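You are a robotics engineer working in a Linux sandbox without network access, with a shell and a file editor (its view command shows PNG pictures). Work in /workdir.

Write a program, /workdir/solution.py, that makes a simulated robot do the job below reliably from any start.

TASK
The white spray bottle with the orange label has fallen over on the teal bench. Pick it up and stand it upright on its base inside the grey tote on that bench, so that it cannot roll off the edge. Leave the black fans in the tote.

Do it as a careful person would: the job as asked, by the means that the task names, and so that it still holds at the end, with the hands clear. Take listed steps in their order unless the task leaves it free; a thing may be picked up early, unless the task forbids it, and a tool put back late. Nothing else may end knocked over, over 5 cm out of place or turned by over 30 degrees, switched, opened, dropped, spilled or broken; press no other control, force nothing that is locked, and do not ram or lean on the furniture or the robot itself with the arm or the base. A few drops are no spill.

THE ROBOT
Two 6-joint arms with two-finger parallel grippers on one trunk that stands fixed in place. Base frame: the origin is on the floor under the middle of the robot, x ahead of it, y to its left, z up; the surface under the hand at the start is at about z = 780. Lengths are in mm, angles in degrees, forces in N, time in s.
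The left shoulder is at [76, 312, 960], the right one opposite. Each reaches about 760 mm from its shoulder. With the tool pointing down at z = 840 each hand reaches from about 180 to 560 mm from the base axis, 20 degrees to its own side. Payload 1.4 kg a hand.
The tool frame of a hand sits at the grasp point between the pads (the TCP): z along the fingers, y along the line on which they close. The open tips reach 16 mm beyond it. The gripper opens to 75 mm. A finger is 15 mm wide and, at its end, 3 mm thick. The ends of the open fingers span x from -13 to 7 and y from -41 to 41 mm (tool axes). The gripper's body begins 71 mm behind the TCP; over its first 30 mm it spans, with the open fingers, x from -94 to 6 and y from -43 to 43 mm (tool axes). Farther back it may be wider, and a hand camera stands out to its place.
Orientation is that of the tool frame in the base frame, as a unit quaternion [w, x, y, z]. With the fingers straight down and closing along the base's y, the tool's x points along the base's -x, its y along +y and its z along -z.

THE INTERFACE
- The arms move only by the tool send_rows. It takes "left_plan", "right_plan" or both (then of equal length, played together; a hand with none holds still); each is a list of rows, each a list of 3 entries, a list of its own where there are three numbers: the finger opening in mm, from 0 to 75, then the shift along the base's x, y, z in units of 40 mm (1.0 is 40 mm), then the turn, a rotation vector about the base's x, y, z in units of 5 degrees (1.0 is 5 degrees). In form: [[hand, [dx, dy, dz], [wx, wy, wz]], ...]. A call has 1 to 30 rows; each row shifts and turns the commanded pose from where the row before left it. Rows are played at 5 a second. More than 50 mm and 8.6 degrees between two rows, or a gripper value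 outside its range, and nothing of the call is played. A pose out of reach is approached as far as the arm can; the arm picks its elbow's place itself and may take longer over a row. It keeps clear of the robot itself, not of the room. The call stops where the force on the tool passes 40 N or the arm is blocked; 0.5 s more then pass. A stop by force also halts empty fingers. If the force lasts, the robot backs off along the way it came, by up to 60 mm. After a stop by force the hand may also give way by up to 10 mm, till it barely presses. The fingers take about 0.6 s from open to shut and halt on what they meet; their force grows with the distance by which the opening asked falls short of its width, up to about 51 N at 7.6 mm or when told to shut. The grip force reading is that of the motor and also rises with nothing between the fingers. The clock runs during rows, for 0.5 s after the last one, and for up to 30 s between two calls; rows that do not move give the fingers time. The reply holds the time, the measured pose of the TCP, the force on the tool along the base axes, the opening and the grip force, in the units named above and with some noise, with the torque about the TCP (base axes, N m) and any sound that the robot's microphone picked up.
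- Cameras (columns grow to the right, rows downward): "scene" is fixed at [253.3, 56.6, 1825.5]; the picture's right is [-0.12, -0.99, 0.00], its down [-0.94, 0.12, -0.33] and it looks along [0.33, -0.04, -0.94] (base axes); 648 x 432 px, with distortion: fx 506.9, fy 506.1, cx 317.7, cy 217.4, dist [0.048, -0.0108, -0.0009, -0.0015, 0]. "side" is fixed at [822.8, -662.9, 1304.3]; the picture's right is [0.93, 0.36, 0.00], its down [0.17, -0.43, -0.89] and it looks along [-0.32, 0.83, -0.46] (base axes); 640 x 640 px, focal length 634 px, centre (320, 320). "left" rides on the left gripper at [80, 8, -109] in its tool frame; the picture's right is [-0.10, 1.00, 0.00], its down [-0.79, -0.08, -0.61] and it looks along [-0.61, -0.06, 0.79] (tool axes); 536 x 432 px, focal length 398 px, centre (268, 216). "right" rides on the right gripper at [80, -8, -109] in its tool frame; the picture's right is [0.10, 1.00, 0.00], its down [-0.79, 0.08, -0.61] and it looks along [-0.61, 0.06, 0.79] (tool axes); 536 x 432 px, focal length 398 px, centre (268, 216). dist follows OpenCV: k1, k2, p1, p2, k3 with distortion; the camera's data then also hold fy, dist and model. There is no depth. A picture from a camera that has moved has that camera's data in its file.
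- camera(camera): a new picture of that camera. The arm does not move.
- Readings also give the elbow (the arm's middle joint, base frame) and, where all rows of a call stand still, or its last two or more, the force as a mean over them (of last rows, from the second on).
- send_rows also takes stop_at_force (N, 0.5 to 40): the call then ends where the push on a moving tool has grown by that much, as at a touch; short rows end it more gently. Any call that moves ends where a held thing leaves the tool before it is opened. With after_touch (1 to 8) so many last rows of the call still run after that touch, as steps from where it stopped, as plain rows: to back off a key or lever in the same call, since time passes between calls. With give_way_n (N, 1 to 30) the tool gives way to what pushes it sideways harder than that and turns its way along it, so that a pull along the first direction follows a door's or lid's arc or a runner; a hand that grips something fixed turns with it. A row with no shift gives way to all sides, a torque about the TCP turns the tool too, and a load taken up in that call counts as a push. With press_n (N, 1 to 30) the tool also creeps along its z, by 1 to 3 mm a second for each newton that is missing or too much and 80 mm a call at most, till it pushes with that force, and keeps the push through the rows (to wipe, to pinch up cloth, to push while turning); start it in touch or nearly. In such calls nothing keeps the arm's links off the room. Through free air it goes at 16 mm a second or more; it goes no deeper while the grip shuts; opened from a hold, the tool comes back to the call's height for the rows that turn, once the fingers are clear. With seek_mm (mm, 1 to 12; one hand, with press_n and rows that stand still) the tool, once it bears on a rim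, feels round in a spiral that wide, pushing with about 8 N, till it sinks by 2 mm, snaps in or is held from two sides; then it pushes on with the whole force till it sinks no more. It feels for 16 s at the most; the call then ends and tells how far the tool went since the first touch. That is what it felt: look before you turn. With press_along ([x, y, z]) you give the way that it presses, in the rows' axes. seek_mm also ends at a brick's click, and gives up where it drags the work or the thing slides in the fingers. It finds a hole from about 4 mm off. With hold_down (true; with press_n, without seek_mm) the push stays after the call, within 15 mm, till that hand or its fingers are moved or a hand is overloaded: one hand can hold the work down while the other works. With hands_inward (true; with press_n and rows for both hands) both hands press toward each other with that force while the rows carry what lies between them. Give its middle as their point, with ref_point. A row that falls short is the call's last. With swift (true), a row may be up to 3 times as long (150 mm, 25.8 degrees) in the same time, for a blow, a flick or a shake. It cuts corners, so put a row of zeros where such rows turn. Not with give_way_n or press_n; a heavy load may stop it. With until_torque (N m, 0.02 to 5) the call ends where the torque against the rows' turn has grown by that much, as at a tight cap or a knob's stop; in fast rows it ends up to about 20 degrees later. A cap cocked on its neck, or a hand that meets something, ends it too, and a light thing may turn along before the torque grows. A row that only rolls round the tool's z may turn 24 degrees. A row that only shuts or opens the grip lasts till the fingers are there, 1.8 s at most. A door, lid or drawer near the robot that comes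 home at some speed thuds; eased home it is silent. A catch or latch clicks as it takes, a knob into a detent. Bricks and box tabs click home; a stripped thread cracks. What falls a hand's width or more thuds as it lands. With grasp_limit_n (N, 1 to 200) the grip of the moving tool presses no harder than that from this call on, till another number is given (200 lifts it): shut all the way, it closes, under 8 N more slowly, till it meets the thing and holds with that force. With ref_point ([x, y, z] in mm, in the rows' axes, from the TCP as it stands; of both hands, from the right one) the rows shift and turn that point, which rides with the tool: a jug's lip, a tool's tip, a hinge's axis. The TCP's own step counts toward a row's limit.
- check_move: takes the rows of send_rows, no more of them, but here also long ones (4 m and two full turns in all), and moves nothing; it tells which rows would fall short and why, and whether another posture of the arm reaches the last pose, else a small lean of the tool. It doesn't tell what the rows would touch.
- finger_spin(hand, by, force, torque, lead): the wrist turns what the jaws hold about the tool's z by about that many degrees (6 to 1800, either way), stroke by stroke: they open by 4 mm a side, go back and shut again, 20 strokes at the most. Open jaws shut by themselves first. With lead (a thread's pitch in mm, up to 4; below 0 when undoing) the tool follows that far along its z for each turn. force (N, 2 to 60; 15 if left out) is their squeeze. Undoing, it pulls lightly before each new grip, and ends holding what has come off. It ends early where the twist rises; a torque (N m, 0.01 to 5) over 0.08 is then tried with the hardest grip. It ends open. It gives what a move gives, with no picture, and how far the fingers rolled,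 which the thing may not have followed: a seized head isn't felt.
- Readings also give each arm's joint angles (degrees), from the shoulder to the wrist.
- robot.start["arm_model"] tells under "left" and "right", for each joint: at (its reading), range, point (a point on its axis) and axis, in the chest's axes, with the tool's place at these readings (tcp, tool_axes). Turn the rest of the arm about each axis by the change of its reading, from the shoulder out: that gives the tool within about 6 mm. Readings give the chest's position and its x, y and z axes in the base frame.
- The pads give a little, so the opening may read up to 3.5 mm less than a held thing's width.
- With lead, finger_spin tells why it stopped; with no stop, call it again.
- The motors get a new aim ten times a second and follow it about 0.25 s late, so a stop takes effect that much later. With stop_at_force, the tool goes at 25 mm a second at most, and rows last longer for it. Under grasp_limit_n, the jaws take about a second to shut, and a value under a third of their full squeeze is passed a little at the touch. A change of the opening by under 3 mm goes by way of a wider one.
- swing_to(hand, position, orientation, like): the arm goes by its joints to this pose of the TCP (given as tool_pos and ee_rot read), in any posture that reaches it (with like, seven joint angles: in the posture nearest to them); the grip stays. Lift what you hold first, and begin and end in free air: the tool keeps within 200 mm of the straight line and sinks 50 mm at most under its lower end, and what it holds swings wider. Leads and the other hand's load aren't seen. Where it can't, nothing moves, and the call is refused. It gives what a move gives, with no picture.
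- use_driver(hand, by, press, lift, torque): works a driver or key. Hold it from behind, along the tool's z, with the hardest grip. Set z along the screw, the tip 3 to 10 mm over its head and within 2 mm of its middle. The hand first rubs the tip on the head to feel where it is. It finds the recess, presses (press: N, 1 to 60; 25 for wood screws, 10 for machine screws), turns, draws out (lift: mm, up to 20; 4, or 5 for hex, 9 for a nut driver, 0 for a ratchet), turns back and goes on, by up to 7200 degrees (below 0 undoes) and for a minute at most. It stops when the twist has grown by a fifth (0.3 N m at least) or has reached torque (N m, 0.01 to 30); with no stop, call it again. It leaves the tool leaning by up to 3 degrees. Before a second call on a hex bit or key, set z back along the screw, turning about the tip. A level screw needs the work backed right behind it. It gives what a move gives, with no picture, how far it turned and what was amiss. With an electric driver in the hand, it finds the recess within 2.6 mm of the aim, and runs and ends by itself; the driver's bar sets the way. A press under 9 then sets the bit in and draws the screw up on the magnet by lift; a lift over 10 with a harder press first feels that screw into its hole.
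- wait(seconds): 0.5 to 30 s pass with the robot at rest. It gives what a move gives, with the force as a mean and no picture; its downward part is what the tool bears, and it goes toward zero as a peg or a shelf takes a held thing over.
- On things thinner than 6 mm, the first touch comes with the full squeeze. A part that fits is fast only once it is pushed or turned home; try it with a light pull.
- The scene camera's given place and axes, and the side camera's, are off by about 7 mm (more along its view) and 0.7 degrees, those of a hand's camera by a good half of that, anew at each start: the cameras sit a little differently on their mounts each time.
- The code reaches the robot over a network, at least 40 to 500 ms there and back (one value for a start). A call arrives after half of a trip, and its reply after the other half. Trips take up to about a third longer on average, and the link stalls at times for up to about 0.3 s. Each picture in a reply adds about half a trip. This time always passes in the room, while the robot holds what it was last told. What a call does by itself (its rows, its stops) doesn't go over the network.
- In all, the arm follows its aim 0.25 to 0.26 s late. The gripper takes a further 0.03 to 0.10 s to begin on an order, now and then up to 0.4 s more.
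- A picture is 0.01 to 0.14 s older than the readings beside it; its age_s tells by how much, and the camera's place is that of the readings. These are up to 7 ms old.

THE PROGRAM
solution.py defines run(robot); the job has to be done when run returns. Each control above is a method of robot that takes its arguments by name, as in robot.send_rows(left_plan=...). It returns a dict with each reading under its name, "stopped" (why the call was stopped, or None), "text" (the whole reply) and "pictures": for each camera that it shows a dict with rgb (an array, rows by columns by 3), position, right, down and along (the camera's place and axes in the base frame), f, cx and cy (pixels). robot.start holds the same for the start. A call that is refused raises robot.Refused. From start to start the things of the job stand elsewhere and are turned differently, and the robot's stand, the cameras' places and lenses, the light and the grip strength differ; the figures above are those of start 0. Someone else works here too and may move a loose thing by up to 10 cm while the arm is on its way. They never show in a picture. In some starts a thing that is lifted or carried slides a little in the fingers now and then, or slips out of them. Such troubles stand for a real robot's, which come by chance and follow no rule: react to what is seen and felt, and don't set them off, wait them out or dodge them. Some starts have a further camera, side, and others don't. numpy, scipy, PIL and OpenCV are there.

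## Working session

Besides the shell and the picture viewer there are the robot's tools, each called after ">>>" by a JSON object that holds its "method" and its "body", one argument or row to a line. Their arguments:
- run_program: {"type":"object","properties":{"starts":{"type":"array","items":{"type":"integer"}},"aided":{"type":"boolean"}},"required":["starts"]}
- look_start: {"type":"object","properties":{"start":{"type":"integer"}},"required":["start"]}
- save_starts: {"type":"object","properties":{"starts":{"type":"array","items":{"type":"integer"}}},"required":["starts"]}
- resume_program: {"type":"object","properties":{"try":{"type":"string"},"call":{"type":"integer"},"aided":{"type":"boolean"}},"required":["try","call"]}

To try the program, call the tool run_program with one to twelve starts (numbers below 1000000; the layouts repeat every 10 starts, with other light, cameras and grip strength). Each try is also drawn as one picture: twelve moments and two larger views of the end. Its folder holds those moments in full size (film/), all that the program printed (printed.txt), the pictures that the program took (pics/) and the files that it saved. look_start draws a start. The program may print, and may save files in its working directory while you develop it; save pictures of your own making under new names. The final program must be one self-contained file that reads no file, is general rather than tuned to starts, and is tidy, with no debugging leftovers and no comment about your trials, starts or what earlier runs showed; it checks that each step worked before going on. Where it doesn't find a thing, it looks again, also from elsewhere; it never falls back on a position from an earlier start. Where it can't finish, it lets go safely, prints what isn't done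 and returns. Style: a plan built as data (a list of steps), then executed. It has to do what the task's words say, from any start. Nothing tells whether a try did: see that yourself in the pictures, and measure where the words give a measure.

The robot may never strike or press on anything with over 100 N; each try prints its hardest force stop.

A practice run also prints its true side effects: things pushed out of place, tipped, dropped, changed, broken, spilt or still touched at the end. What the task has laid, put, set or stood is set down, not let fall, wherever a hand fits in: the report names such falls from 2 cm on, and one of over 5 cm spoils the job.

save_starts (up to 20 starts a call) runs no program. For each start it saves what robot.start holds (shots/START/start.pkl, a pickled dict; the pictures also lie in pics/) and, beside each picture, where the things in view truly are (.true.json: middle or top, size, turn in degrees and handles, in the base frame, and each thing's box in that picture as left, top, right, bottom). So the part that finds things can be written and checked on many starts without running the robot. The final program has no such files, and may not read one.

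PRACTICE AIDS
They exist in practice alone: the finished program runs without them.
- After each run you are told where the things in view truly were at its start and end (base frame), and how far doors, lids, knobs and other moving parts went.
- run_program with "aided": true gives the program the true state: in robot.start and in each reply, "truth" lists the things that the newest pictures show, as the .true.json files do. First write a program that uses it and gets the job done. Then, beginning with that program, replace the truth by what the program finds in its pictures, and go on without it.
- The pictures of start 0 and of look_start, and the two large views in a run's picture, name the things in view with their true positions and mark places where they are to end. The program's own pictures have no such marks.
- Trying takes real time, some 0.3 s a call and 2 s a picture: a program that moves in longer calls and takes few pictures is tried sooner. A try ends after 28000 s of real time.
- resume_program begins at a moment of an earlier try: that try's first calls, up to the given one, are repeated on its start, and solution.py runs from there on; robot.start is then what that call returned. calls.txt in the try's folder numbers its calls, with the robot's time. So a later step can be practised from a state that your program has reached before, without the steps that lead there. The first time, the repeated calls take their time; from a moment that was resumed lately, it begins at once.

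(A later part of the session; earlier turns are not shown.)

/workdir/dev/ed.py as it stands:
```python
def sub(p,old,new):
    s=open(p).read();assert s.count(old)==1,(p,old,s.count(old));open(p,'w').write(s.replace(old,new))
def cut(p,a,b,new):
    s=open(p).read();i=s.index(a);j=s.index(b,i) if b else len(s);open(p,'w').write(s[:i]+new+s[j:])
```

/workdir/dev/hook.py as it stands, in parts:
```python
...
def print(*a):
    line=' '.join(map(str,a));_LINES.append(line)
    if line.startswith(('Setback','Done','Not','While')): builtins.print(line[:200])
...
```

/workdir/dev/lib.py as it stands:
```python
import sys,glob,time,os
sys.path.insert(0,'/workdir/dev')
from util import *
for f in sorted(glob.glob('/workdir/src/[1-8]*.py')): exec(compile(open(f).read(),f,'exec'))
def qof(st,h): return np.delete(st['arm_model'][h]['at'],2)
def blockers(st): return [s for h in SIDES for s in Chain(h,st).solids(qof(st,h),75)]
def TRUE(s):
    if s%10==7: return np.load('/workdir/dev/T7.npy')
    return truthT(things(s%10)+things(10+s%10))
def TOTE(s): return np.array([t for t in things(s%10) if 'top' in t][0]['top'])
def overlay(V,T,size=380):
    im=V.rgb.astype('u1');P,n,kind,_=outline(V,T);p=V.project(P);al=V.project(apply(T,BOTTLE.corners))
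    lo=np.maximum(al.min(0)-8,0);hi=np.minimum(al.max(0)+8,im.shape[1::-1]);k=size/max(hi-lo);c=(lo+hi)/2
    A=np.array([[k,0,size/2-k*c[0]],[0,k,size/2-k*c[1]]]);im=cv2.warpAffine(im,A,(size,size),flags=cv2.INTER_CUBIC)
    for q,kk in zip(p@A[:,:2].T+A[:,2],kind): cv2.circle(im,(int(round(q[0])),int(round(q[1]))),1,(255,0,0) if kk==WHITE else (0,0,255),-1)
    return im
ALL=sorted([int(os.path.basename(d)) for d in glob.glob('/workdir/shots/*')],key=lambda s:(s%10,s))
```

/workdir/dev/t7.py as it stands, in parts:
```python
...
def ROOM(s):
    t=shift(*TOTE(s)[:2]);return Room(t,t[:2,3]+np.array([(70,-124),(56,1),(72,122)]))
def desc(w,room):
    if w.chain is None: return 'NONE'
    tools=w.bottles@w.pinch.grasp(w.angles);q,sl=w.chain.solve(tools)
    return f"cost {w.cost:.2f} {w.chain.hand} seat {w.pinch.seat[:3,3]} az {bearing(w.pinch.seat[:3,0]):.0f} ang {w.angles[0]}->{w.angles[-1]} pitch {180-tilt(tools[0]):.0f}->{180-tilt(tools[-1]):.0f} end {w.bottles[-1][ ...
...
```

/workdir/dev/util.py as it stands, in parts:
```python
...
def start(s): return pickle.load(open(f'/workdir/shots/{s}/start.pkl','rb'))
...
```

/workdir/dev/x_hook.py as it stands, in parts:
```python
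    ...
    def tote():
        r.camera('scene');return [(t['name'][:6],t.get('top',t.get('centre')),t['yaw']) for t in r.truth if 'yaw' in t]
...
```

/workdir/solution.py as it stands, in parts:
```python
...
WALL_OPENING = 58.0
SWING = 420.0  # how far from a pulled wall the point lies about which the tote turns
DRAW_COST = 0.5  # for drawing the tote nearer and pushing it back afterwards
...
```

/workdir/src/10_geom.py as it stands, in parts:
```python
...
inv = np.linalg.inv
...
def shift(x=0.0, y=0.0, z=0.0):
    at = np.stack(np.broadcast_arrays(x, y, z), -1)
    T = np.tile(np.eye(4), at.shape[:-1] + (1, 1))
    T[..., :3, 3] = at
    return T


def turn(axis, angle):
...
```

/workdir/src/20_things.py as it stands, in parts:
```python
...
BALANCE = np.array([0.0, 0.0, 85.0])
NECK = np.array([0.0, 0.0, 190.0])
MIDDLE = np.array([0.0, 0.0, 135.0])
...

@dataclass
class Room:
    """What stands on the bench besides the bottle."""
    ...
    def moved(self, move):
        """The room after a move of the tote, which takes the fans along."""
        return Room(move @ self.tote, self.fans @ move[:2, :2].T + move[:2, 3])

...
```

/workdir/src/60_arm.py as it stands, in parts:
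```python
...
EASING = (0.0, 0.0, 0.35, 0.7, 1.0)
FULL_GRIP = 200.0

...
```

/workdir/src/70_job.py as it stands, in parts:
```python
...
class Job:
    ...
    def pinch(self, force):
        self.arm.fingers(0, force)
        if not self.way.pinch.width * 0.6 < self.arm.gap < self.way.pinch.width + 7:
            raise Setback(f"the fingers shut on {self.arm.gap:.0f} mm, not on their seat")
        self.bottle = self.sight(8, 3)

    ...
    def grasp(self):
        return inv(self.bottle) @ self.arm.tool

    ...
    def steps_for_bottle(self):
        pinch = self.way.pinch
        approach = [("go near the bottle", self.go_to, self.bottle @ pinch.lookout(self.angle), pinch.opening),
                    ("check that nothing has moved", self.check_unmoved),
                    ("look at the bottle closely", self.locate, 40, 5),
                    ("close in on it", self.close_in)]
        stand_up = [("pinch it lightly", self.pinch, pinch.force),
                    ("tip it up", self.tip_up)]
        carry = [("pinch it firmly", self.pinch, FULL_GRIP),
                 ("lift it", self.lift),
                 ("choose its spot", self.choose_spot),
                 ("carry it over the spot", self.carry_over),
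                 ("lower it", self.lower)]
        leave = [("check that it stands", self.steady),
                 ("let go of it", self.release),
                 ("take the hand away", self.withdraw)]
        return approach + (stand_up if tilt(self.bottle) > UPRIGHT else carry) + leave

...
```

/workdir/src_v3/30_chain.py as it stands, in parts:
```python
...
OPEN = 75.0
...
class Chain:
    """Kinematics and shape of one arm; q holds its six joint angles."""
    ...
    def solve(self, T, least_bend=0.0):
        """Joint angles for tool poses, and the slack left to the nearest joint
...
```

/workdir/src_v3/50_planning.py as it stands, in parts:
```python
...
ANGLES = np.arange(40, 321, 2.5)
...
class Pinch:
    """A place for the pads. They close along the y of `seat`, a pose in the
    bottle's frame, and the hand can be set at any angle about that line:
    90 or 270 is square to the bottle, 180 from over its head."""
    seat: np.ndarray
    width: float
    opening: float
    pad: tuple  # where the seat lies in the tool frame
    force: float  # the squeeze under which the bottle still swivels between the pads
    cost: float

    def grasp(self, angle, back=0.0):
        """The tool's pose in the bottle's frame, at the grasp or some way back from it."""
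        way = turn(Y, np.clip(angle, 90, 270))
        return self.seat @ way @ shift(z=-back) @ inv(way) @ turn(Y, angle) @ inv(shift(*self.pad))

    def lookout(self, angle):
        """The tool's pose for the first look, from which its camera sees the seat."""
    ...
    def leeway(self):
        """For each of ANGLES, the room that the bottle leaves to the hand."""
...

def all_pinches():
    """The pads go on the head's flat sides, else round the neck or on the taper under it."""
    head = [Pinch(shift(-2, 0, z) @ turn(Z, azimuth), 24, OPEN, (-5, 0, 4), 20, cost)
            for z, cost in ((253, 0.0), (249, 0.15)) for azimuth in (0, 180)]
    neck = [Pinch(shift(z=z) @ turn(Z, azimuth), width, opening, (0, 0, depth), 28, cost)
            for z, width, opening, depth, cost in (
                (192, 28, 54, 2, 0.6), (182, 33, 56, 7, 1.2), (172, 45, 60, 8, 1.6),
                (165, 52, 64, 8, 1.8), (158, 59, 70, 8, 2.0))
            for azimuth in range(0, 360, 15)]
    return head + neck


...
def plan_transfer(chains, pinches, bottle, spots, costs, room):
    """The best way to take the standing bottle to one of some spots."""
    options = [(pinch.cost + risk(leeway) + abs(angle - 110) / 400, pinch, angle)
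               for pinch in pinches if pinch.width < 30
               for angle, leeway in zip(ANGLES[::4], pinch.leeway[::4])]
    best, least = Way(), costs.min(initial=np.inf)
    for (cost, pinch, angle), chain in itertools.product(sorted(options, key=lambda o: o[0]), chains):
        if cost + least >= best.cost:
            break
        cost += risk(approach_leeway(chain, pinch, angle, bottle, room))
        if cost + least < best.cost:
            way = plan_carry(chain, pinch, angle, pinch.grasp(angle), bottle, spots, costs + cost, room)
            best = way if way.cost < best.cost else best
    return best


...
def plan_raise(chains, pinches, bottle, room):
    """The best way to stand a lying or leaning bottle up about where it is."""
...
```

```bash
cd /workdir; cat runs/021_start7/dev.txt | cut -c1-230; echo; head -75 runs/021_start37/dev.txt | cut -c1-230
```

```text
   look True scene tote (array([724.,  75.]), -0.6, [[782.0, 74.0], [787.0, -53.0], [795.0, 193.0]]) bottle [654. 198. 807.] up [50.  4. 27.] yaw -85 | mid err [18. 26.  4.] 22s
     move l t=25.2 n=1 w=0.0 at [ 310.  475. 1152.] err [1.  0.6 4.2] [ 0.8 -0.9  0.3] dq [ 0.2 -0.4 -0.1 -0.7  0.5  0.3] gap 75.0
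     move r t=29.9 n=1 w=0.0 at [ 309. -474. 1150.] err [-0.9  1.2  1.7] [ 0.1 -0.2 -0.1] dq [ 0.  -0.1 -0.3  0.4 -0.   0.3] gap 75.1
   look True scene tote (array([724.,  76.]), -0.7, [[782.0, 74.0], [787.0, -52.0], [796.0, 194.0]]) bottle [654. 198. 807.] up [50.  4. 27.] yaw -85 | mid err [18. 26.  4.] 21s
   shove 3.89 pinched True hold [-58. 192. 883.] move [-65.1   7.2] 16.0 6s
Step: go near the bottle
     fingers (58.0,) gap 58.0 force 0.1 at [ 310.  475. 1152.]
     move l t=65.5 n=1 w=0.0 at [668. 227. 989.] err [ 2.7 -2.5  0.3] [-0.1 -0.8  0. ] dq [ 0.3  0.3  0.1 -1.1  0.3  0.1] gap 58.0
Step: check that nothing has moved
Step: look at the bottle closely
     sight a=0.86 moved [-18.5 -22.  -19.6] [-1.3  3.8  0.2] tcp_b [ -46.7 -155.   118.2] z_b [ 9.4 46.1 32.8] | err head [ -0.   2. -16.] base [-4.  5. -8.] rot [ 1.4  2.1 -0.2] true tilt 63.3
Step: go to the tote's wall
     move l t=70.2 n=1 w=0.0 at [647. 249. 963.] err [ 0.6 -1.7 -1.1] [-0.  -0.5 -0.3] dq [ 0.1  0.   0.7 -1.2 -0.2 -0.1] gap 58.0
Step: check that nothing has moved
Step: take hold of the wall
     move l t=73.8 n=3 w=0.0 at [665. 252. 880.] err [-2.6  2.1 -3.7] [0.  0.3 0.5] dq [-0.1 -0.1  0.8 -0.4  0.3  0.2] gap 58.0
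     move l t=75.1 n=1 w=0.0 at [668. 249. 883.] err [ 0.  -1.5 -1.2] [-0.   0.1  0.1] dq [ 0.2  0.2 -0.  -0.1  0.2  0.1] gap 58.0
     fingers (0,) gap 11.8 force 58.5 at [669. 246. 884.]
Step: slide the tote
     move l t=82.6 n=7 w=0.0 at [558. 235. 884.] err [6.6 0.1 0.2] [ 1.2 -1.1 -1.3] dq [-0.2  1.  -0.3 -2.4 -0.4 -2.2] gap 11.7
Step: leave the wall
     fingers (58.0,) gap 57.9 force 0.0 at [551. 236. 881.]
     move l t=87.4 n=3 w=0.0 at [534. 231. 965.] err [ 2.9 -0.5  4.9] [-0.2 -0.8  0.1] dq [ 0.  -0.  -0.6 -0.1  0.1  0.1] gap 57.9
     move l t=94.5 n=2 w=0.0 at [ 308.  476. 1154.] err [-1.2  1.1  6. ] [ 0.7 -1.   0. ] dq [-0.4 -0.5 -0.6 -0.1 -0.3 -0.3] gap 57.9
   look True scene tote (array([660.,  85.]), 12.8, [[721.0, 95.0], [754.0, -26.0], [711.0, 216.0]]) bottle [562. 189. 808.] up [48. 15. 27.] yaw -71 | mid err [17. 27.  5.] 18s
   way 3.20 left seat [  0.   0. 182.] az 90 ang 60.0->97.5 end [549. 185. 784.] up [-0.  0. 57.] yaw -70 top 808 lean 4 1s
Step: go near the bottle
     fingers (56,) gap 56.0 force 0.1 at [ 307.  475. 1155.]
     move l t=121.3 n=1 w=0.0 at [ 615.  193. 1013.] err [ 4.9 -0.4  5.2] [-0.5 -1.4  0.1] dq [-0.1  0.1 -0.8 -0.8 -0.1 -0. ] gap 56.0
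Step: check that nothing has moved
Step: look at the bottle closely
     sight a=0.81 moved [ -1.8 -22.5   3.5] [-2.7 -0.6 -2.4] tcp_b [  -9.1 -148.5  148.1] z_b [-3.1 54.5 17.5] | err head [14.  1. 12.] base [16. 10.  4.] rot [ 2.3 -1.4 -1.1] true tilt 63.8
Step: close in on it
     move l t=126.8 n=3 w=0.0 at [685. 222. 951.] err [3.5 0.5 6.4] [-0.2 -1.1  0. ] dq [-0.1 -0.  -0.7 -0.4 -0.  -0.1] gap 56.0
     sight a=0.94 moved [-1.6 -6.5 -5.9] [-0.8 -0.   1.9] tcp_b [ -5.6 -61.5 191.3] z_b [ 1.5 49.  29.7] | err head [ 5. 18.  6.] base [10. 15. -2.] rot [ 4.3 -0.6  3.1] true tilt 63.8
     move l t=129.9 n=3 w=0.0 at [706. 223. 901.] err [3.1 0.3 5.4] [-0.1 -1.1  0.2] dq [-0.  -0.1 -0.3 -0.7  0.2 -0. ] gap 56.0
     sight a=0.92 moved [ 5.1 -4.5 -0.3] [ 0.3 -0.2 -0.3] tcp_b [ -5.5  -9.3 181.7] z_b [-0.2 49.3 29.2] | err head [13.  8.  7.] base [15. 16. -2.] rot [ 5.4 -0.9  0.9] true tilt 63.8
     move l t=132.1 n=1 w=0.0 at [709. 217. 896.] err [ 1.1 -1.5  1.5] [-0.3 -0.1 -0.3] dq [ 0.   0.1 -0.5  0.2 -0.4  0. ] gap 56.0
     move l t=133.5 n=1 w=0.0 at [709. 218. 897.] err [ 2.  -0.6  2.7] [-0.2 -0.5 -0.1] dq [-0.   0.  -0.4 -0.3 -0.2 -0. ] gap 56.0
     sight a=0.96 moved [ 0.3 -2.7  0.8] [-0.1 -0.2 -0.3] tcp_b [ -1.5  -4.9 182.4] z_b [-0.1 49.5 28.9] | err head [12.  6.  7.] base [15. 13. -2.] rot [ 5.  -0.9  0.9] true tilt 63.8
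     skew [-2.2  3.2 -2.7] offs [[-5.0, -17.0, -2.0], [-5.0, -17.0, -2.0]] miss [1.7 2.1 1.9]
Step: pinch it lightly
     fingers (0, 28) gap 30.4 force 23.7 at [709. 219. 897.]
     sight a=0.97 moved [-0.4 -0.  -0.1] [0.1 0.1 0.3] tcp_b [ -1.3  -5.1 183. ] z_b [ 0.2 49.4 29.1] | err head [11.  8.  6.] base [13. 14. -2.] rot [ 5.4 -0.5  1.1] true tilt 63.8
Step: tip it up
     move l t=145.7 n=15 w=0.0 at [540. 170. 973.] err [0.8 3.7 8.9] [ 0.7 -0.9  0.5] dq [-0.2 -0.7 -0.  -0.9  0.4 -1.6] gap 30.4
     sight a=0.86 moved [-1.5 -2.7 -3. ] [-3.2  8.   1.2] tcp_b [ -2.   -3.  185.2] z_b [ 1.2 57.3  1.1] | err head [6. 4. 3.] base [ 8. 19.  1.] rot [ 3.8 -0.4  2.1] true tilt 9.7
Step: check that it stands
     observe [521. 149. 786.] up [ 7.  4. 57.] yaw -69 skew [-1.3  1.6 -0.3] offs [[-6.0, -22.0, -9.0], [-4.0, -23.0, -6.0]] fans 3 tote [650.  63.] | err head [ 7.  1. -1.] base [ 9.  7. -2.] rot [ 1.7 -0.3  0.8] true tilt 9.7
     move l t=150.6 n=4 w=0.0 at [516. 147. 967.] err [-1.4 -2.6 -4.9] [ 0.4  1.1 -0.9] dq [ 0.2 -0.1  0.3  1.3 -0.7  0.5] gap 30.4
     sight a=0.89 moved [-3.1 -0.8 -4.1] [0.3 0.1 0.3] tcp_b [ -1.8   0.2 189.3] z_b [ 1.5 57.3  1.1] | err head [ 5.  0. -7.] base [-1.  5. -7.] rot [1.1 1.3 0.7] true tilt 0.4
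     observe [519. 142. 782.] up [-0. -0. 57.] yaw -71 skew [-2.9  0.4 -0.5] offs [[-9.0, -27.0, -5.0], [7.0, -11.0, 1.0]] fans 3 tote [650.  58.] | err head [ 5. -3. -2.] base [ 5. -1. -2.] rot [ 0.5  0.  -0.4] true tilt 0.4
Step: let go of it
     fingers (56,) gap 56.4 force 0.0 at [519. 143. 971.]
Step: take the hand away
     move l t=158.8 n=8 w=0.0 at [408. 108. 999.] err [-6.1 -2.9  5. ] [-1.9 -0.8 -0. ] dq [ 1.2 -1.3  0.4  0.   1.1  1.3] gap 56.4
     move l t=173.2 n=3 w=0.0 at [ 309.  476. 1145.] err [-1.   0.8 -2.7] [ 0.2 -0.1  0. ] dq [-0.2 -0.6  1.3 -0.8 -0.1 -0.2] gap 56.4
   look True scene tote (array([660.,  85.]), 13.1, [[721.0, 95.0], [755.0, -26.0], [713.0, 220.0]]) bottle [529. 169. 784.] up [-0. -0. 57.] yaw -72 | err head [16. 27. -0.] base [16. 28. -0.] rot [ 0.3  0.1 -0.9] true tilt 0.3 1
   shove 0.22 pinched False hold [-166.  150.  872.] move [ 60.2 -24.1] -13.8 0s
Step: go near the bottle
     fingers (58.0,) gap 58.4 force 0.1 at [ 309.  475. 1145.]
     move l t=190.1 n=1 w=0.0 at [ 411.  202. 1045.] err [-1.   0.2  0.6] [-0.2 -0.5 -0.2] dq [-0.1 -0.6  0.7 -0.6 -0.3 -0.1] gap 58.4
Step: check that nothing has moved
Step: look at the bottle closely
     sight a=0.87 moved [ -1.3 -22.3   0.4] [ 1.7 -1.6  2.1] tcp_b [-93.6 -87.4 261.6] z_b [ 30.   39.2 -29. ] | err head [13.  3.  0.] base [19. 12.  1.] rot [ 2.  -1.5  1.3] true tilt 0.3
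Step: go to the tote's wall
     move l t=195.9 n=1 w=0.0 at [385. 141. 891.] err [-1.4 -2.3 -2. ] [ 0.1  0.3 -0.4] dq [ 0.4  0.4 -0.1  0.2 -0.1  0.2] gap 58.4
Step: check that nothing has moved
Step: take hold of the wall
     move l t=199.1 n=3 w=0.0 at [452. 158. 867.] err [-0.5  0.2 -1. ] [-0.2 -0.5  0.2] dq [ 0.1  0.2  0.5 -1.2  0.3  0.1] gap 58.4
Step: slide the tote
     move l t=204.1 n=7 w=0.0 at [539. 191. 867.] err [-9.1 -0.3 -1.1] [1.5 1.  1.6] dq [ 1.3 -1.1  0.9  1.7  3.1  0.3] gap 58.4
Step: leave the wall
     fingers (58.0,) gap 58.4 force 0.1 at [539. 191. 867.]
     move l t=208.2 n=3 w=0.0 at [473. 189. 892.] err [ 3.2 -0.1 -0.7] [ 0.2 -0.3  0.1] dq [-0.1  0.8 -0.4 -0.6  0.2 -0.3] gap 58.4
     move l t=215.7 n=2 w=0.0 at [ 306.  474. 1151.] err [-3.3 -0.7  3.5] [ 0.1 -0.9  0. ] dq [-0.7 -0.9  0.2 -0.1 -0.8 -0.2] gap 58.4
   look True scene tote (array([715.,  92.]), 3.1, [[776.0, 88.0], [786.0, -37.0], [790.0, 215.0]]) bottle [600. 197. 784.] up [ 0.  0. 57.] yaw -81 | err head [16. 26. -0.] base [16. 28. -0.] rot [ 0.3  0.  -0.6] true tilt 0.3 11
Done: the bottle stands upright in the tote.

   look True scene tote (array([711.,  53.]), -0.4, [[772.0, 54.0], [783.0, -72.0], [788.0, 174.0]]) bottle [639. 173. 807.] up [51.  5. 26.] yaw -86 | mid err [4. 2. 1.] 22s
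     move l t=24.6 n=1 w=0.0 at [ 309.  477. 1152.] err [-0.6  2.2  4. ] [ 0.8 -0.7  0.4] dq [-0.2 -0.4 -0.2 -0.5  0.4 -0. ] gap 75.0
     move r t=29.2 n=1 w=0.0 at [ 307. -474. 1151.] err [-2.6  0.4  2.8] [-0.2 -0.1 -0.5] dq [-0.  -0.3 -0.5  0.5  0.4  0.3] gap 75.0
   look True scene tote (array([712.,  53.]), -0.3, [[770.0, 55.0], [784.0, -71.0], [789.0, 175.0]]) bottle [639. 173. 807.] up [51.  5. 26.] yaw -86 | mid err [4. 2. 1.] 21s
   shove 3.78 pinched True hold [-58. 192. 883.] move [-65.1   7.2] 16.0 8s
Step: go near the bottle
     fingers (58.0,) gap 57.9 force 0.1 at [ 309.  477. 1153.]
     move l t=65.6 n=1 w=0.0 at [650. 212. 979.] err [-2.1  0.7 -5.2] [-0.   0.6  0.1] dq [-0.  -0.   0.8 -0.2  0.   0.1] gap 57.9
Step: check that nothing has moved
Step: look at the bottle closely
     sight a=0.82 moved [-19.3   4.4 -18.7] [ 0.3  3.2 -0.2] tcp_b [ -27.6 -150.5  109.5] z_b [10.3 46.5 31.8] | err head [-15.   5. -19.] base [-20.  10. -10.] rot [ 1.2  2.6 -0.8] true tilt 63.3
Step: go to the tote's wall
     move l t=69.5 n=1 w=0.0 at [629. 250. 960.] err [-0.6  0.8 -3.1] [-0.2  0.1 -0.2] dq [-0.2  0.1  0.6 -0.5 -0.4 -0. ] gap 57.9
Step: check that nothing has moved
Step: take hold of the wall
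     move l t=72.8 n=3 w=0.0 at [649. 251. 882.] err [-1.1  1.8 -0.4] [ 0.  -0.2  0.2] dq [-0.1 -0.2  0.6 -0.5  0.1  0. ] gap 57.9
     fingers (0,) gap 12.1 force 58.9 at [649. 245. 882.]
Step: slide the tote
     move l t=79.7 n=7 w=0.0 at [540. 235. 882.] err [ 6.   1.7 -0.5] [ 0.7 -0.7 -0.9] dq [-0.5  1.  -0.4 -1.7 -0.7 -1.6] gap 12.0
Step: leave the wall
     fingers (58.0,) gap 57.3 force 0.1 at [529. 239. 877.]
     move l t=84.1 n=3 w=0.0 at [515. 233. 961.] err [ 2.9 -0.1  3.3] [ 0.  -0.5  0.2] dq [-0.   0.2 -0.7  0.   0.2 -0.1] gap 57.3
     move l t=90.9 n=2 w=0.0 at [ 310.  476. 1153.] err [0.5 0.8 5.1] [ 0.7 -1.1  0.3] dq [-0.1 -0.5 -0.3 -0.5  0.1  0.2] gap 57.3
   look True scene tote (array([649.,  69.]), 13.0, [[713.0, 76.0], [749.0, -39.0], [702.0, 194.0]]) bottle [548. 168. 807.] up [49. 15. 26.] yaw -74 | mid err [4. 3. 2.] 19s
   way 2.93 left seat [  0.   0. 182.] az 90 ang 65.0->97.5 end [534. 164. 784.] up [-0. -0. 57.] yaw -74 top 807 lean 4 1s
Step: go near the bottle
     fingers (56,) gap 55.7 force 0.1 at [ 308.  475. 1155.]
     move l t=118.1 n=1 w=0.0 at [ 610.  186. 1012.] err [ 4.  -2.7  6.3] [-0.4 -1.6 -0.2] dq [ 0.2 -0.4 -0.1 -1.3  0.  -0. ] gap 55.7
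Step: check that nothing has moved
Step: look at the bottle closely
     sight a=0.83 moved [-4.5 -4.1  5.8] [ 0.1  0.1 -0.1] tcp_b [   0.8 -144.6  153.5] z_b [ 0.8 55.3 15.1] | err head [-1. -3. 10.] base [0. 2. 5.] rot [ 1.3 -0.8 -0.7] true tilt 64.0
Step: close in on it
     move l t=122.9 n=3 w=0.0 at [677. 202. 946.] err [ 5.  -1.8  2.4] [-0.4 -1.1  0.2] dq [ 0.1  0.6 -1.  -0.7  0.1  0.3] gap 55.7
     sight a=0.89 moved [-2.1 -0.1 -4.6] [-0.3 -0.2  0.7] tcp_b [  3.8 -57.7 188.8] z_b [ 0.6 51.6 24.9] | err head [-3. -3.  6.] base [-0. -1.  0.] rot [ 0.9 -1.1  0. ] true tilt 64.0
     move l t=125.7 n=3 w=0.0 at [696. 208. 898.] err [ 4.4 -1.1  3.5] [ 0.1 -1.  -0.1] dq [ 0.1  0.4 -0.9 -0.6  0.2 -0.3] gap 55.7
     sight a=0.97 moved [ 5.3 -0.7 -0.5] [ 0.4 -0.5 -0.1] tcp_b [  0.2  -8.6 180.9] z_b [ 0.2 51.7 24.6] | err head [ 2. -5.  5.] base [ 4.  1. -2.] rot [ 1.6 -1.3 -0.7] true tilt 64.0
     move l t=127.5 n=1 w=0.0 at [696. 208. 891.] err [ 0.5  0.3 -1.5] [ 0.   0.1 -0. ] dq [-0.   0.3 -0.3  0.1 -0.  -0.1] gap 55.7
     sight a=0.94 moved [ 0.2  0.  -0.4] [ 0.2  0.1 -0. ] tcp_b [ -0.3  -3.4 179.7] z_b [ 0.1 52.  24.1] | err head [ 1. -6.  3.] base [ 2. -1. -2.] rot [ 1.4 -0.8 -0.6] true tilt 64.0
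     skew [-2.8 -0.4  0.1] offs [[-2.0, -7.0, -1.0], [-2.0, -7.0, -1.0]] miss [ 0.3  0.3 -1.1]
Step: pinch it lightly
     fingers (0, 28) gap 41.5 force 24.1 at [697. 208. 892.]
Setback: the fingers shut on 42 mm, not on their seat
     move l t=131.6 n=1 w=0.0 at [696. 206. 892.] err [-0.1 -1.5  0.8] [-0.  -0.1 -0.2] dq [ 0.1 -0.1  0.1 -0.1 -0.  -0. ] gap 41.5
     fingers (56,) gap 55.6 force 0.1 at [695. 206. 890.]
     move l t=136.8 n=8 w=0.0 at [ 649.  192. 1008.] err [ 1.8 -1.2 -5.1] [-0.1  0.6 -0.4] dq [-0.1  1.  -0.9  0.4 -0.5 -0.1] gap 55.6
     move l t=144.0 n=1 w=0.0 at [ 308.  473. 1151.] err [-1.3 -1.4  3.4] [ 0.7 -0.5 -0.1] dq [ 0.3 -0.7  0.1 -0.2  0.4 -0.1] gap 55.6
   look True scene tote (array([649.,  69.]), 13.0, [[713.0, 76.0], [749.0, -39.0], [702.0, 194.0]]) bottle [548. 168. 807.] up [49. 15. 26.] yaw -74 | mid err [4. 3. 2.] 18s
   way 3.18 left seat [  0.   0. 182.] az 90 ang 65.0->97.5 end [534. 164. 784.] up [ 0.  0. 57.] yaw -74 top 807 lean 4 1s
Step: go near the bottle
     move l t=169.2 n=1 w=0.0 at [ 609.  188. 1017.] err [ 3.  -0.6 11.1] [-0.2 -1.7 -0. ] dq [ 0.  -0.5 -1.  -0.3  0.2 -0.1] gap 55.6
Step: check that nothing has moved
Step: look at the bottle closely
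     sight a=0.80 moved [-7.3 -7.6  3.3] [-0.4  0.7 -0.5] tcp_b [  -2.7 -149.4  157.9] z_b [ 0.1 55.1 15.9] | err head [-3. -7.  7.] base [-4. -2.  5.] rot [ 0.7 -0.3 -0.9] true tilt 63.9
Step: close in on it
     move l t=174.4 n=3 w=0.0 at [676. 203. 949.] err [ 3.2 -0.5  5.5] [-0.4 -0.9  0. ] dq [-0.1  0.1 -0.9 -0.1 -0.2  0.1] gap 55.6
     sight a=0.93 moved [-2.1  0.2 -4.5] [-0.3 -0.2  0.4] tcp_b [  2.5 -61.1 188.9] z_b [ 0.5 51.7 24.7] | err head [-2. -3.  6.] base [-0. -1.  1.] rot [ 0.8 -1.1 -0. ] true tilt 63.9
     move l t=177.1 n=3 w=0.0 at [694. 210. 900.] err [2.  1.  5.5] [-0.1 -0.7  0.5] dq [-0.1 -0.2 -0.5  0.1  0.3  0.3] gap 55.6
     sight a=0.97 moved [ 5.4 -0.8 -0.9] [ 0.6 -0.5  0.3] tcp_b [ -2.7 -11.5 180.6] z_b [ 0.4 51.9 24.2] | err head [ 2. -4.  5.] base [ 5. -0. -2.] rot [ 1.7 -1.4 -0.1] true tilt 63.9
     move l t=179.0 n=1 w=0.0 at [697. 205. 896.] err [ 0.5 -1.2  3.6] [-0.1 -0.1 -0.4] dq [ 0.  -0.1 -0.5  0.4 -0.3 -0.2] gap 55.6
     move l t=180.2 n=1 w=0.0 at [698. 207. 895.] err [2.2 0.1 2.6] [ 0.  -0.5  0. ] dq [-0.   0.1 -0.5 -0.2  0.1 -0.1] gap 55.6
     sight a=0.98 moved [-0.3 -2.4 -0. ] [ 0.3  0.  -0. ] tcp_b [ -1.7  -5.5 183.9] z_b [ 0.2 51.7 24.6] | err head [ 1. -8.  3.] base [ 2. -4. -2.] rot [ 1.4 -0.9 -0.5] true tilt 63.9
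     move l t=181.9 n=1 w=0.0 at [694. 204. 887.] err [-1.7  0.7 -5.1] [ 0.2  0.5 -0.1] dq [-0.   0.   0.8 -0.4 -0.  -0.1] gap 55.6
     move l t=183.1 n=1 w=0.0 at [693. 204. 889.] err [-2.2  0.1 -3.1] [ 0.3  1.  -0.2] dq [ 0.   0.4 -0.6  1.2 -0.1 -0.2] gap 55.6
     sight a=0.91 moved [-0.4 -0.3  0.3] [-0.2  0.2 -0.2] tcp_b [ -0.9  -2.2 176.9] z_b [-0.5 52.2 23.6] | err head [ 1. -9.  3.] base [ 1. -5. -1.] rot [ 0.9 -0.8 -0.7] true tilt 63.9
     skew [-2.9 -0.4  0.1] offs [[-3.0, -9.0, -1.0], [-3.0, -9.0, -1.0]] miss [-1.8  0.4 -3.5]
Step: pinch it lightly
     fingers (0, 28) gap 44.2 force 23.0 at [695. 205. 891.]
Setback: the fingers shut on 44 mm, not on their seat
     move l t=187.3 n=1 w=0.0 at [693. 206. 890.] err [-0.6  0.9  0.9] [0.2 0.  0.4] dq [ 0.  -0.1 -0.   0.3  0.4  0.1] gap 44.1
     fingers (56,) gap 56.3 force 0.0 at [691. 206. 888.]
     move l t=192.5 n=8 w=0.0 at [ 645.  190. 1005.] err [-0.1 -1.9 -7.2] [-0.1  1.1 -0.3] dq [ 0.   1.  -0.8  0.8 -0.5  0.1] gap 56.3
     move l t=199.7 n=1 w=0.0 at [ 305.  473. 1147.] err [-4.2 -2.1 -0.3] [0.3 0.4 0.3] dq [ 0.2 -0.8  0.6  0.3  0.7  0.1] gap 56.3
   look True scene tote (array([649.,  69.]), 13.0, [[713.0, 76.0], [749.0, -39.0], [702.0, 194.0]]) bottle [545. 168. 807.] up [49. 15. 26.] yaw -74 | mid err [4. 3. 1.] 18s
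   way 3.53 left seat [  0.   0. 182.] az 90 ang 65.0->97.5 end [532. 164. 784.] up [ 0.  0. 57.] yaw -74 top 807 lean 4 3s
Step: go near the bottle
```

View /workdir/runs/021_start7/film.png

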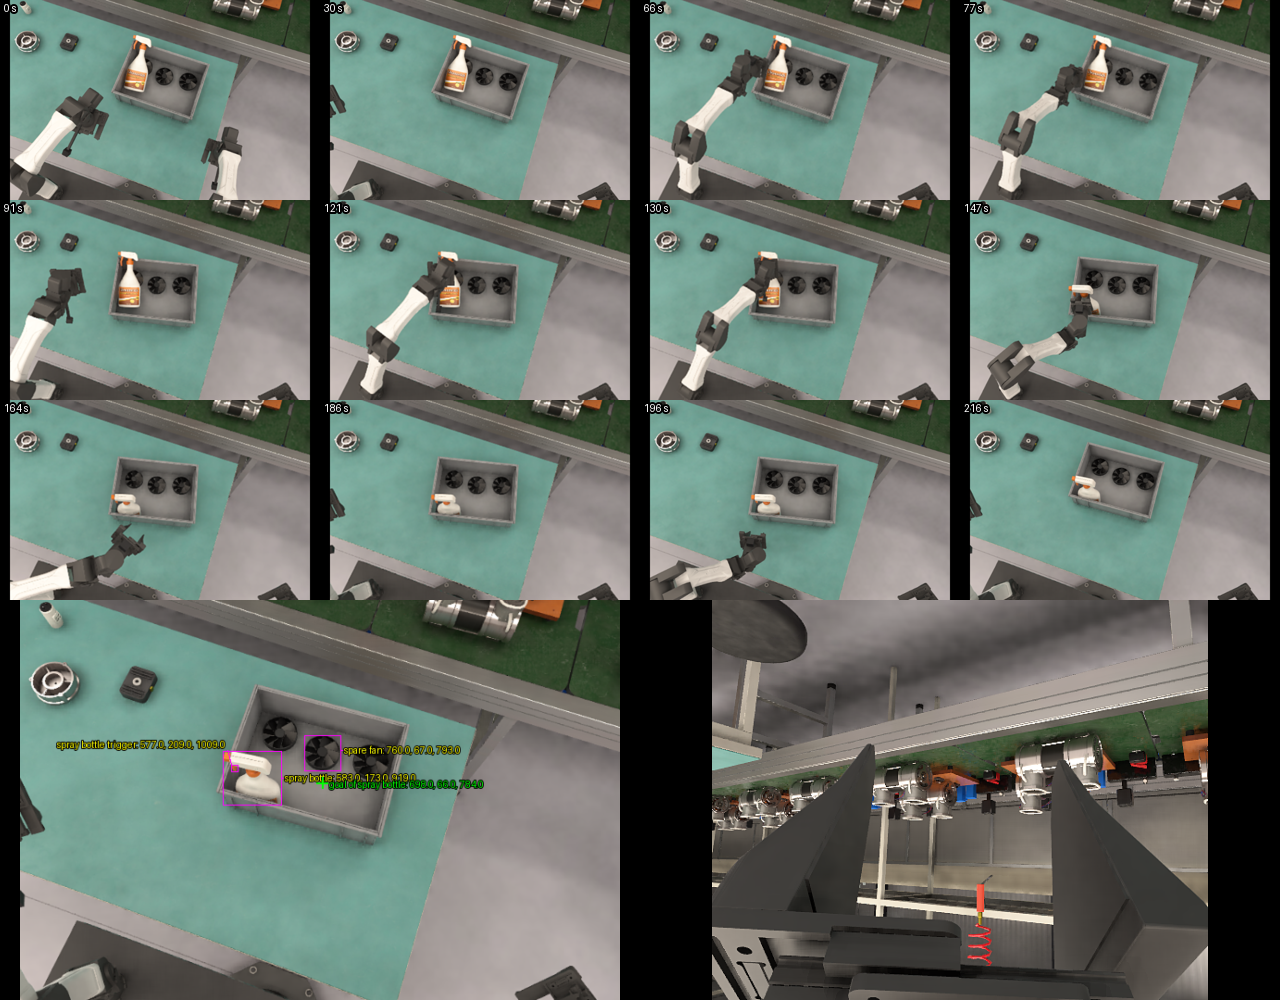

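```bash
cd /workdir; tail -n +76 runs/021_start37/dev.txt | grep -v "^     move\|^Step: \(check that nothing\|go near\|look at\)" | cut -c1-200 | grep -B1 -A3 "fingers (0\|way\|shove\|Setback" | grep -v "^--" | head -70; cat dev/ov.py | head -30
```

```text
Step: pinch it lightly
     fingers (0, 28) gap 42.4 force 23.5 at [694. 207. 890.]
Setback: the fingers shut on 42 mm, not on their seat
     fingers (56,) gap 56.0 force 0.0 at [691. 208. 888.]
   look True scene tote (array([649.,  69.]), 13.0, [[713.0, 76.0], [749.0, -39.0], [702.0, 194.0]]) bottle [545. 168. 807.] up [49. 15. 26.] yaw -73 | mid err [4. 3. 1.] 19s
   way 3.78 left seat [  0.   0. 182.] az 75 ang 77.5->100.0 end [532. 163. 784.] up [ 0.  0. 57.] yaw -74 top 807 lean 4 3s
     sight a=0.80 moved [-8.1 -3.9  2.3] [ 0.1  1.  -0.3] tcp_b [ -35.2 -126.1  175. ] z_b [15.3 54.5  8.6] | err head [-4. -3.  4.] base [-5.  2.  4.] rot [ 1.2  0.4 -0.8] true tilt 64.0
Step: close in on it
     sight a=0.95 moved [-1.2 -2.2 -1.8] [-0.3 -0.3  0.3] tcp_b [-14.1 -58.  187.8] z_b [14.6 54.  12.5] | err head [ 0. -5.  7.] base [ 2. -3.  3.] rot [ 0.8 -0.9 -0.2] true tilt 64.0
Step: pinch it lightly
     fingers (0, 28) gap 38.3 force 23.6 at [693. 207. 898.]
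     sight a=1.00 moved [ 1.3 -1.6 -0.5] [ 0.1 -0.  -0.5] tcp_b [ -2.1  -7.3 184.6] z_b [14.6 53.7 13.5] | err head [-2. -8.  4.] base [-1. -5.  0.] rot [ 0.8 -0.7 -0.4] true tilt 63.9
Step: tip it up
Setback: the move was stopped in row 9 (left hand): the held thing left the tool; the commanded pose is now the measured one
While backing off: there is nothing between the fingers
     fingers (56,) gap 55.4 force 0.1 at [701. 189. 925.]
   look True scene tote (array([648.,  69.]), 13.1, [[715.0, 77.0], [748.0, -39.0], [706.0, 195.0]]) bottle [531. 169. 808.] up [49. 16. 25.] yaw -73 | mid err [4. 3. 2.] 17s
   way 4.54 left seat [  0.   0. 182.] az 90 ang 67.5->97.5 end [550. 175. 784.] up [ 0.  0. 57.] yaw -74 top 808 lean 4 3s
     sight a=0.84 moved [-6.8 -9.5  4.5] [-0.5  0.9 -0.5] tcp_b [  -4.5 -138.7  156.4] z_b [-0.1 55.6 13.8] | err head [-3. -9.  7.] base [-4. -4.  7.] rot [ 0.4 -0.  -1.1] true tilt 65.7
Step: close in on it
     sight a=0.89 moved [-0.4  1.  -4.9] [-0.3 -0.8  0.3] tcp_b [  1.1 -57.1 180.5] z_b [-0.4 53.3 21. ] | err head [ 1. -4.  7.] base [ 3. -1.  0.] rot [ 0.6 -1.7 -0.3] true tilt 65.7
Step: pinch it lightly
     fingers (0, 28) gap 41.0 force 29.2 at [681. 210. 887.]
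Setback: the fingers shut on 41 mm, not on their seat
     fingers (56,) gap 55.7 force 0.2 at [682. 211. 888.]
   look True scene tote (array([648.,  69.]), 13.1, [[715.0, 77.0], [748.0, -39.0], [706.0, 195.0]]) bottle [530. 169. 808.] up [49. 15. 25.] yaw -73 | mid err [5. 2. 2.] 16s
   way 4.66 left seat [  0.   0. 172.] az 90 ang 72.5->105.0 end [549. 175. 784.] up [ 0.  0. 57.] yaw -74 top 808 lean 4 3s
     fingers (60,) gap 59.7 force 0.0 at [ 306.  475. 1149.]
     sight a=0.84 moved [-7.8 -6.6  5.1] [-0.   1.2 -0.1] tcp_b [  -3.9 -135.2  153.3] z_b [ 0.3 56.2 11.4] | err head [-3. -5.  7.] base [-4. -3.  7.] rot [ 0.4  0.2 -0.3] true tilt 65.7
Step: close in on it
Step: pinch it lightly
     fingers (0, 28) gap 51.2 force 23.2 at [672. 206. 888.]
     sight a=0.97 moved [ 0.3 -0.7 -0. ] [ 0.  -0.1 -0.2] tcp_b [ -0.7  -6.5 169.8] z_b [ 0.4 54.6 17.5] | err head [ 2. -6.  5.] base [ 4. -3.  0.] rot [ 0.5 -1.1 -0.5] true tilt 65.7
Step: tip it up
Setback: the move was stopped in row 9 (left hand): the held thing left the tool; the commanded pose is now the measured one
While backing off: there is nothing between the fingers
     fingers (60,) gap 59.7 force 0.1 at [677. 177. 912.]
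   look True scene tote (array([648.,  69.]), 13.1, [[712.0, 76.0], [748.0, -39.0], [706.0, 195.0]]) bottle [517. 174. 808.] up [50. 14. 24.] yaw -75 | mid err [5. 3. 1.] 14s
   shove 5.60 pinched True hold [ -58. -192.  883.] move [-65.1  -7.2] -16.0 3s
     fingers (58.0,) gap 57.7 force 0.0 at [ 305. -474. 1152.]
     sight a=0.88 moved [ -6.3 -11.4 -11.5] [-3.   0.7  0.8] tcp_b [  72.2 -169.5   82.8] z_b [-22.   43.   30.8] | err head [-2. -8. -9.] base [ -1. -12.  -8.] rot [-2.8 -0.5 -0.1] true tilt 66.9
Step: go to the tote's wall
Step: take hold of the wall
     fingers (0,) gap 11.9 force 59.2 at [ 634. -134.  883.]
Step: slide the tote
Step: leave the wall
     fingers (58.0,) gap 58.3 force 0.0 at [ 518. -140.  884.]
   look True scene tote (array([590.,  52.]), -2.4, [[657.0, 51.0], [664.0, -72.0], [674.0, 171.0]]) bottle [490. 189. 808.] up [52. -0. 23.] yaw -91 | mid err [4. 3. 1.] 14s
   way 4.89 left seat [  0.   0. 182.] az 105 ang 67.5->97.5 end [510. 189. 784.] up [-0.  0. 57.] yaw -91 top 808 lean 4 2s
Not done: the bottle was not seen to stand upright in the tote.
from lib import *
import pickle
def load(run): return pickle.load(open(f'/workdir/runs/{run}/log.pkl','rb'))
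def mkview(e):
    V=View(e['picture'],np.eye(4),e['blockers']);V.eye=e['eye'];V.axes=e['axes'];return V
def full(V,T,k=.62):
    im=V.rgb.astype('u1').copy()
    if T is not None:
        P,n,kind,_=outline(V,T)
        for q,kk in zip(V.project(P),kind): cv2.circle(im,(int(round(q[0])),int(round(q[1]))),1,(255,0,0) if kk==WHITE else (0,0,255),-1)
    return cv2.resize(im,(int(536*k),int(432*k)),interpolation=cv2.INTER_AREA)
if __name__=='__main__':
    ims=[]
    for a in sys.argv[1:]:
        run,ids=a.split(':');L=load(run)
        if ids=='': print([(i,e['camera'][:2],e['step'][:7],round(e.get('share',-1),2)) for i,e in enumerate(L) if e['camera'] in SIDES]);continue
        for i in ids.split(','):
            e=L[int(i)];V=mkview(e);T=e.get('fit',e['guess'])
            ims.append(full(V,T) if e['camera'] in SIDES else cv2.resize(overlay(V,T,332),(332,267)))
    if ims: save('/tmp/m.png',grid(ims,3))
```

```bash
cd /workdir; cat > /tmp/t.py <<'E'
import sys;sys.path.insert(0,'/workdir/dev')
from t7 import *
np.set_printoptions(suppress=True,linewidth=220,precision=0)
sel=np.isin(ANGLES,[50,55,60,65,70,80,90,100,110,120,130]);print(ANGLES[sel])
for z in (194,198,202,208):
  for op in (48,54):
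    for az in (90,75,105,0,180):
        p=Pinch(shift(z=z)@turn(Z,az),30,op,(0,0,2),20,0.6)
        if az==90 or op==48 and z==198: print(z,op,az,p.leeway[sel])
c=Chain('left',start(7));room=ROOM(7);B0=TRUE(7)
PP=[Pinch(shift(z=198)@turn(Z,az),30,50,(0,0,2),20,0.6) for az in range(0,360,15)]
for ang in (14,17,20,23):
    pivot=np.array([-58,192-480,0]);M=room.tote@shift(*pivot)@turn(Z,ang)@shift(*-pivot)@inv(room.tote)
    r=room.moved(M);w=plan_raise([c],PP,M@B0,r);print(ang,desc(w,r),w.chain and c.solve(w.bottles[0]@w.pinch.grasp(w.angles[0]))[1].round())
E
python3 /tmp/t.py
```

```text
[ 50.  55.  60.  65.  70.  80.  90. 100. 110. 120. 130.]
194 48 90 [ -8.   6.  16.  16.  16.  16.  15. -inf -inf -inf -inf]
194 54 90 [ -8.   6.  15.  15.  15.  14.  14. -inf -inf -inf -inf]
198 48 90 [ -8.   6.  16.  16.  16.  15.  14. -inf -inf -inf -inf]
198 48 75 [-10.   2.  14.  12. -inf  12.  11. -inf -inf -inf -inf]
198 48 105 [-10.   2.  14.  15. -inf  12. -inf -inf -inf -inf -inf]
198 48 0 [-24. -18.  -6.   6.  16.  16.  16.   4.  -4.   2.   3.]
198 48 180 [-24. -18.  -6.   6.  16.  16.  16.  16.  16.  16.  10.]
198 54 90 [ -8.   6.  14.  14.  14.  12.  10. -inf -inf -inf -inf]
202 48 90 [ -8.   6.  16.  15.  14.  12. -inf -inf -inf -inf -inf]
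202 54 90 [ -8.   6.  14.  12.  11. -inf -inf -inf -inf -inf -inf]
208 48 90 [ -8.   6.  13.  11.  10. -inf -inf -inf -inf -inf -inf]
208 54 90 [ -8.   6.  12.  10. -inf -inf -inf -inf -inf -inf -inf]
14 cost 2.63 left seat [  0.   0. 198.] az 90 ang 62.5->92.5 pitch 54->88 end [522. 148. 784.] yaw -72 top 809 gap 14 slack 26 lee 13 load 0 lean 4 q5 [114. 142.] 26.0
17 cost 2.73 left seat [  0.   0. 198.] az 90 ang 65.0->92.5 pitch 51->88 end [502. 141. 784.] yaw -69 top 809 gap 14 slack 29 lee 13 load 0 lean 4 q5 [116. 149.] 36.0
20 cost 2.93 left seat [  0.   0. 198.] az 90 ang 65.0->92.5 pitch 51->88 end [482. 132. 784.] yaw -66 top 809 gap 14 slack 23 lee 13 load 0 lean 4 q5 [119. 155.] 53.0
23 cost 3.19 left seat [  0.   0. 198.] az 90 ang 65.0->92.5 pitch 51->88 end [463. 123. 784.] yaw -63 top 809 gap 14 slack 16 lee 13 load 0 lean 4 q5 [121. 162.] 57.0
```

```bash
cd /workdir; cat > /tmp/e.py <<'E'
exec(open('dev/ed.py').read())
P='src/50_planning.py';J='src/70_job.py';T='src/20_things.py';A='src/60_arm.py'
cut(P,'''def all_pinches():''','''@dataclass
class Way:''','''def all_pinches():
    """The pads go on the head's flat sides, else round the neck; they would slide off the taper under it."""
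    head = [Pinch(shift(-2, 0, z) @ turn(Z, azimuth), 24, OPEN, (-5, 0, 4), cost)
            for z, cost in ((253, 0.0), (249, 0.15)) for azimuth in (0, 180)]
    neck = [Pinch(shift(*NECK) @ turn(Z, azimuth), 29, 50, (0, 0, 2), 0.6) for azimuth in range(0, 360, 15)]
    return head + neck


''')
sub(P,'''    force: float  # the squeeze under which the bottle still swivels between the pads
''','')
sub(P,'''               for pinch in pinches if pinch.width < 30
               for angle, leeway''','''               for pinch in pinches for angle, leeway''')
sub(P,'SWING = 420.0','SWING = 480.0')
sub(T,'NECK = np.array([0.0, 0.0, 190.0])','NECK = np.array([0.0, 0.0, 198.0])')
sub(J,'self.pinch, pinch.force)','self.pinch, LIGHT_GRIP)')
sub(A,'FULL_GRIP = 200.0','FULL_GRIP, LIGHT_GRIP = 200.0, 20.0  # under the light grip the bottle still swivels')
E
python3 /tmp/e.py && dev/build.sh dev
```

```text
1739 solution.py
```

>>> {"method": "run_program", "body": {
  "starts": [37,17,27],
  "aided": true
}}

```text
start 37: the program ran to its end; ended at 352 s after 122 calls; force stops 0; side effects: none; picture: runs/022_start37/film.png
truly, at the start (base frame, mm): spray bottle middle [754.0, 185.0, 868.0], turned -85.0 degrees; grey fan tote 3 top [708.0, 50.0, 784.0], turned 0.0 degrees; spare fan middle [765.0, 51.0, 793.0], turned 46.0 degrees
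truly, at the end (base frame, mm): spray bottle middle [583.0, 187.0, 919.0], turned -83.0 degrees; grey fan tote 3 top [686.0, 71.0, 784.0], turned 5.0 degrees; spare fan middle [748.0, 71.0, 793.0], turned 49.0 degrees; spray bottle trigger middle [579.0, 223.0, 1009.0], turned to -0.0 degrees (shut 0.0, open 20.0)
truly, parts that move: spray bottle trigger turns from 0 (shut) to 20 (open) degrees: -0 at the start, -0 to -0 on the way, -0 at the end
Not done: the bottle stands in the tote, but the tote is not back in its place.

start 17: the program ran to its end; ended at 290 s after 94 calls; force stops 0; side effects: none; picture: runs/022_start17/film.png
truly, at the start (base frame, mm): spray bottle middle [754.0, 185.0, 868.0], turned -85.0 degrees; grey fan tote 3 top [708.0, 50.0, 784.0], turned 0.0 degrees; spare fan middle [765.0, 51.0, 793.0], turned 46.0 degrees
truly, at the end (base frame, mm): spray bottle middle [598.0, 183.0, 919.0], turned -78.0 degrees; grey fan tote 3 top [696.0, 69.0, 784.0], turned 4.0 degrees; spare fan middle [758.0, 68.0, 793.0], turned 48.0 degrees; spray bottle trigger middle [590.0, 219.0, 1009.0], turned to -0.0 degrees (shut 0.0, open 20.0)
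truly, parts that move: spray bottle trigger turns from 0 (shut) to 20 (open) degrees: -0 at the start, -0 to -0 on the way, -0 at the end
Done: the bottle stands upright in the tote.

start 27: the program ran to its end; ended at 237 s after 81 calls; force stops 0; side effects: none; picture: runs/022_start27/film.png
truly, at the start (base frame, mm): spray bottle middle [754.0, 185.0, 868.0], turned -85.0 degrees; grey fan tote 3 top [708.0, 50.0, 784.0], turned 0.0 degrees; spare fan middle [765.0, 51.0, 793.0], turned 46.0 degrees
truly, at the end (base frame, mm): spray bottle middle [590.0, 174.0, 919.0], turned -85.0 degrees; grey fan tote 3 top [706.0, 58.0, 784.0], turned 3.0 degrees; spare fan middle [766.0, 58.0, 793.0], turned 48.0 degrees; spray bottle trigger middle [587.0, 211.0, 1009.0], turned to -0.0 degrees (shut 0.0, open 20.0)
truly, parts that move: spray bottle trigger turns from 0 (shut) to 20 (open) degrees: -0 at the start, -0 to -0 on the way, -0 at the end
Setback: the pads do not get to their seat
Done: the bottle stands upright in the tote.
```

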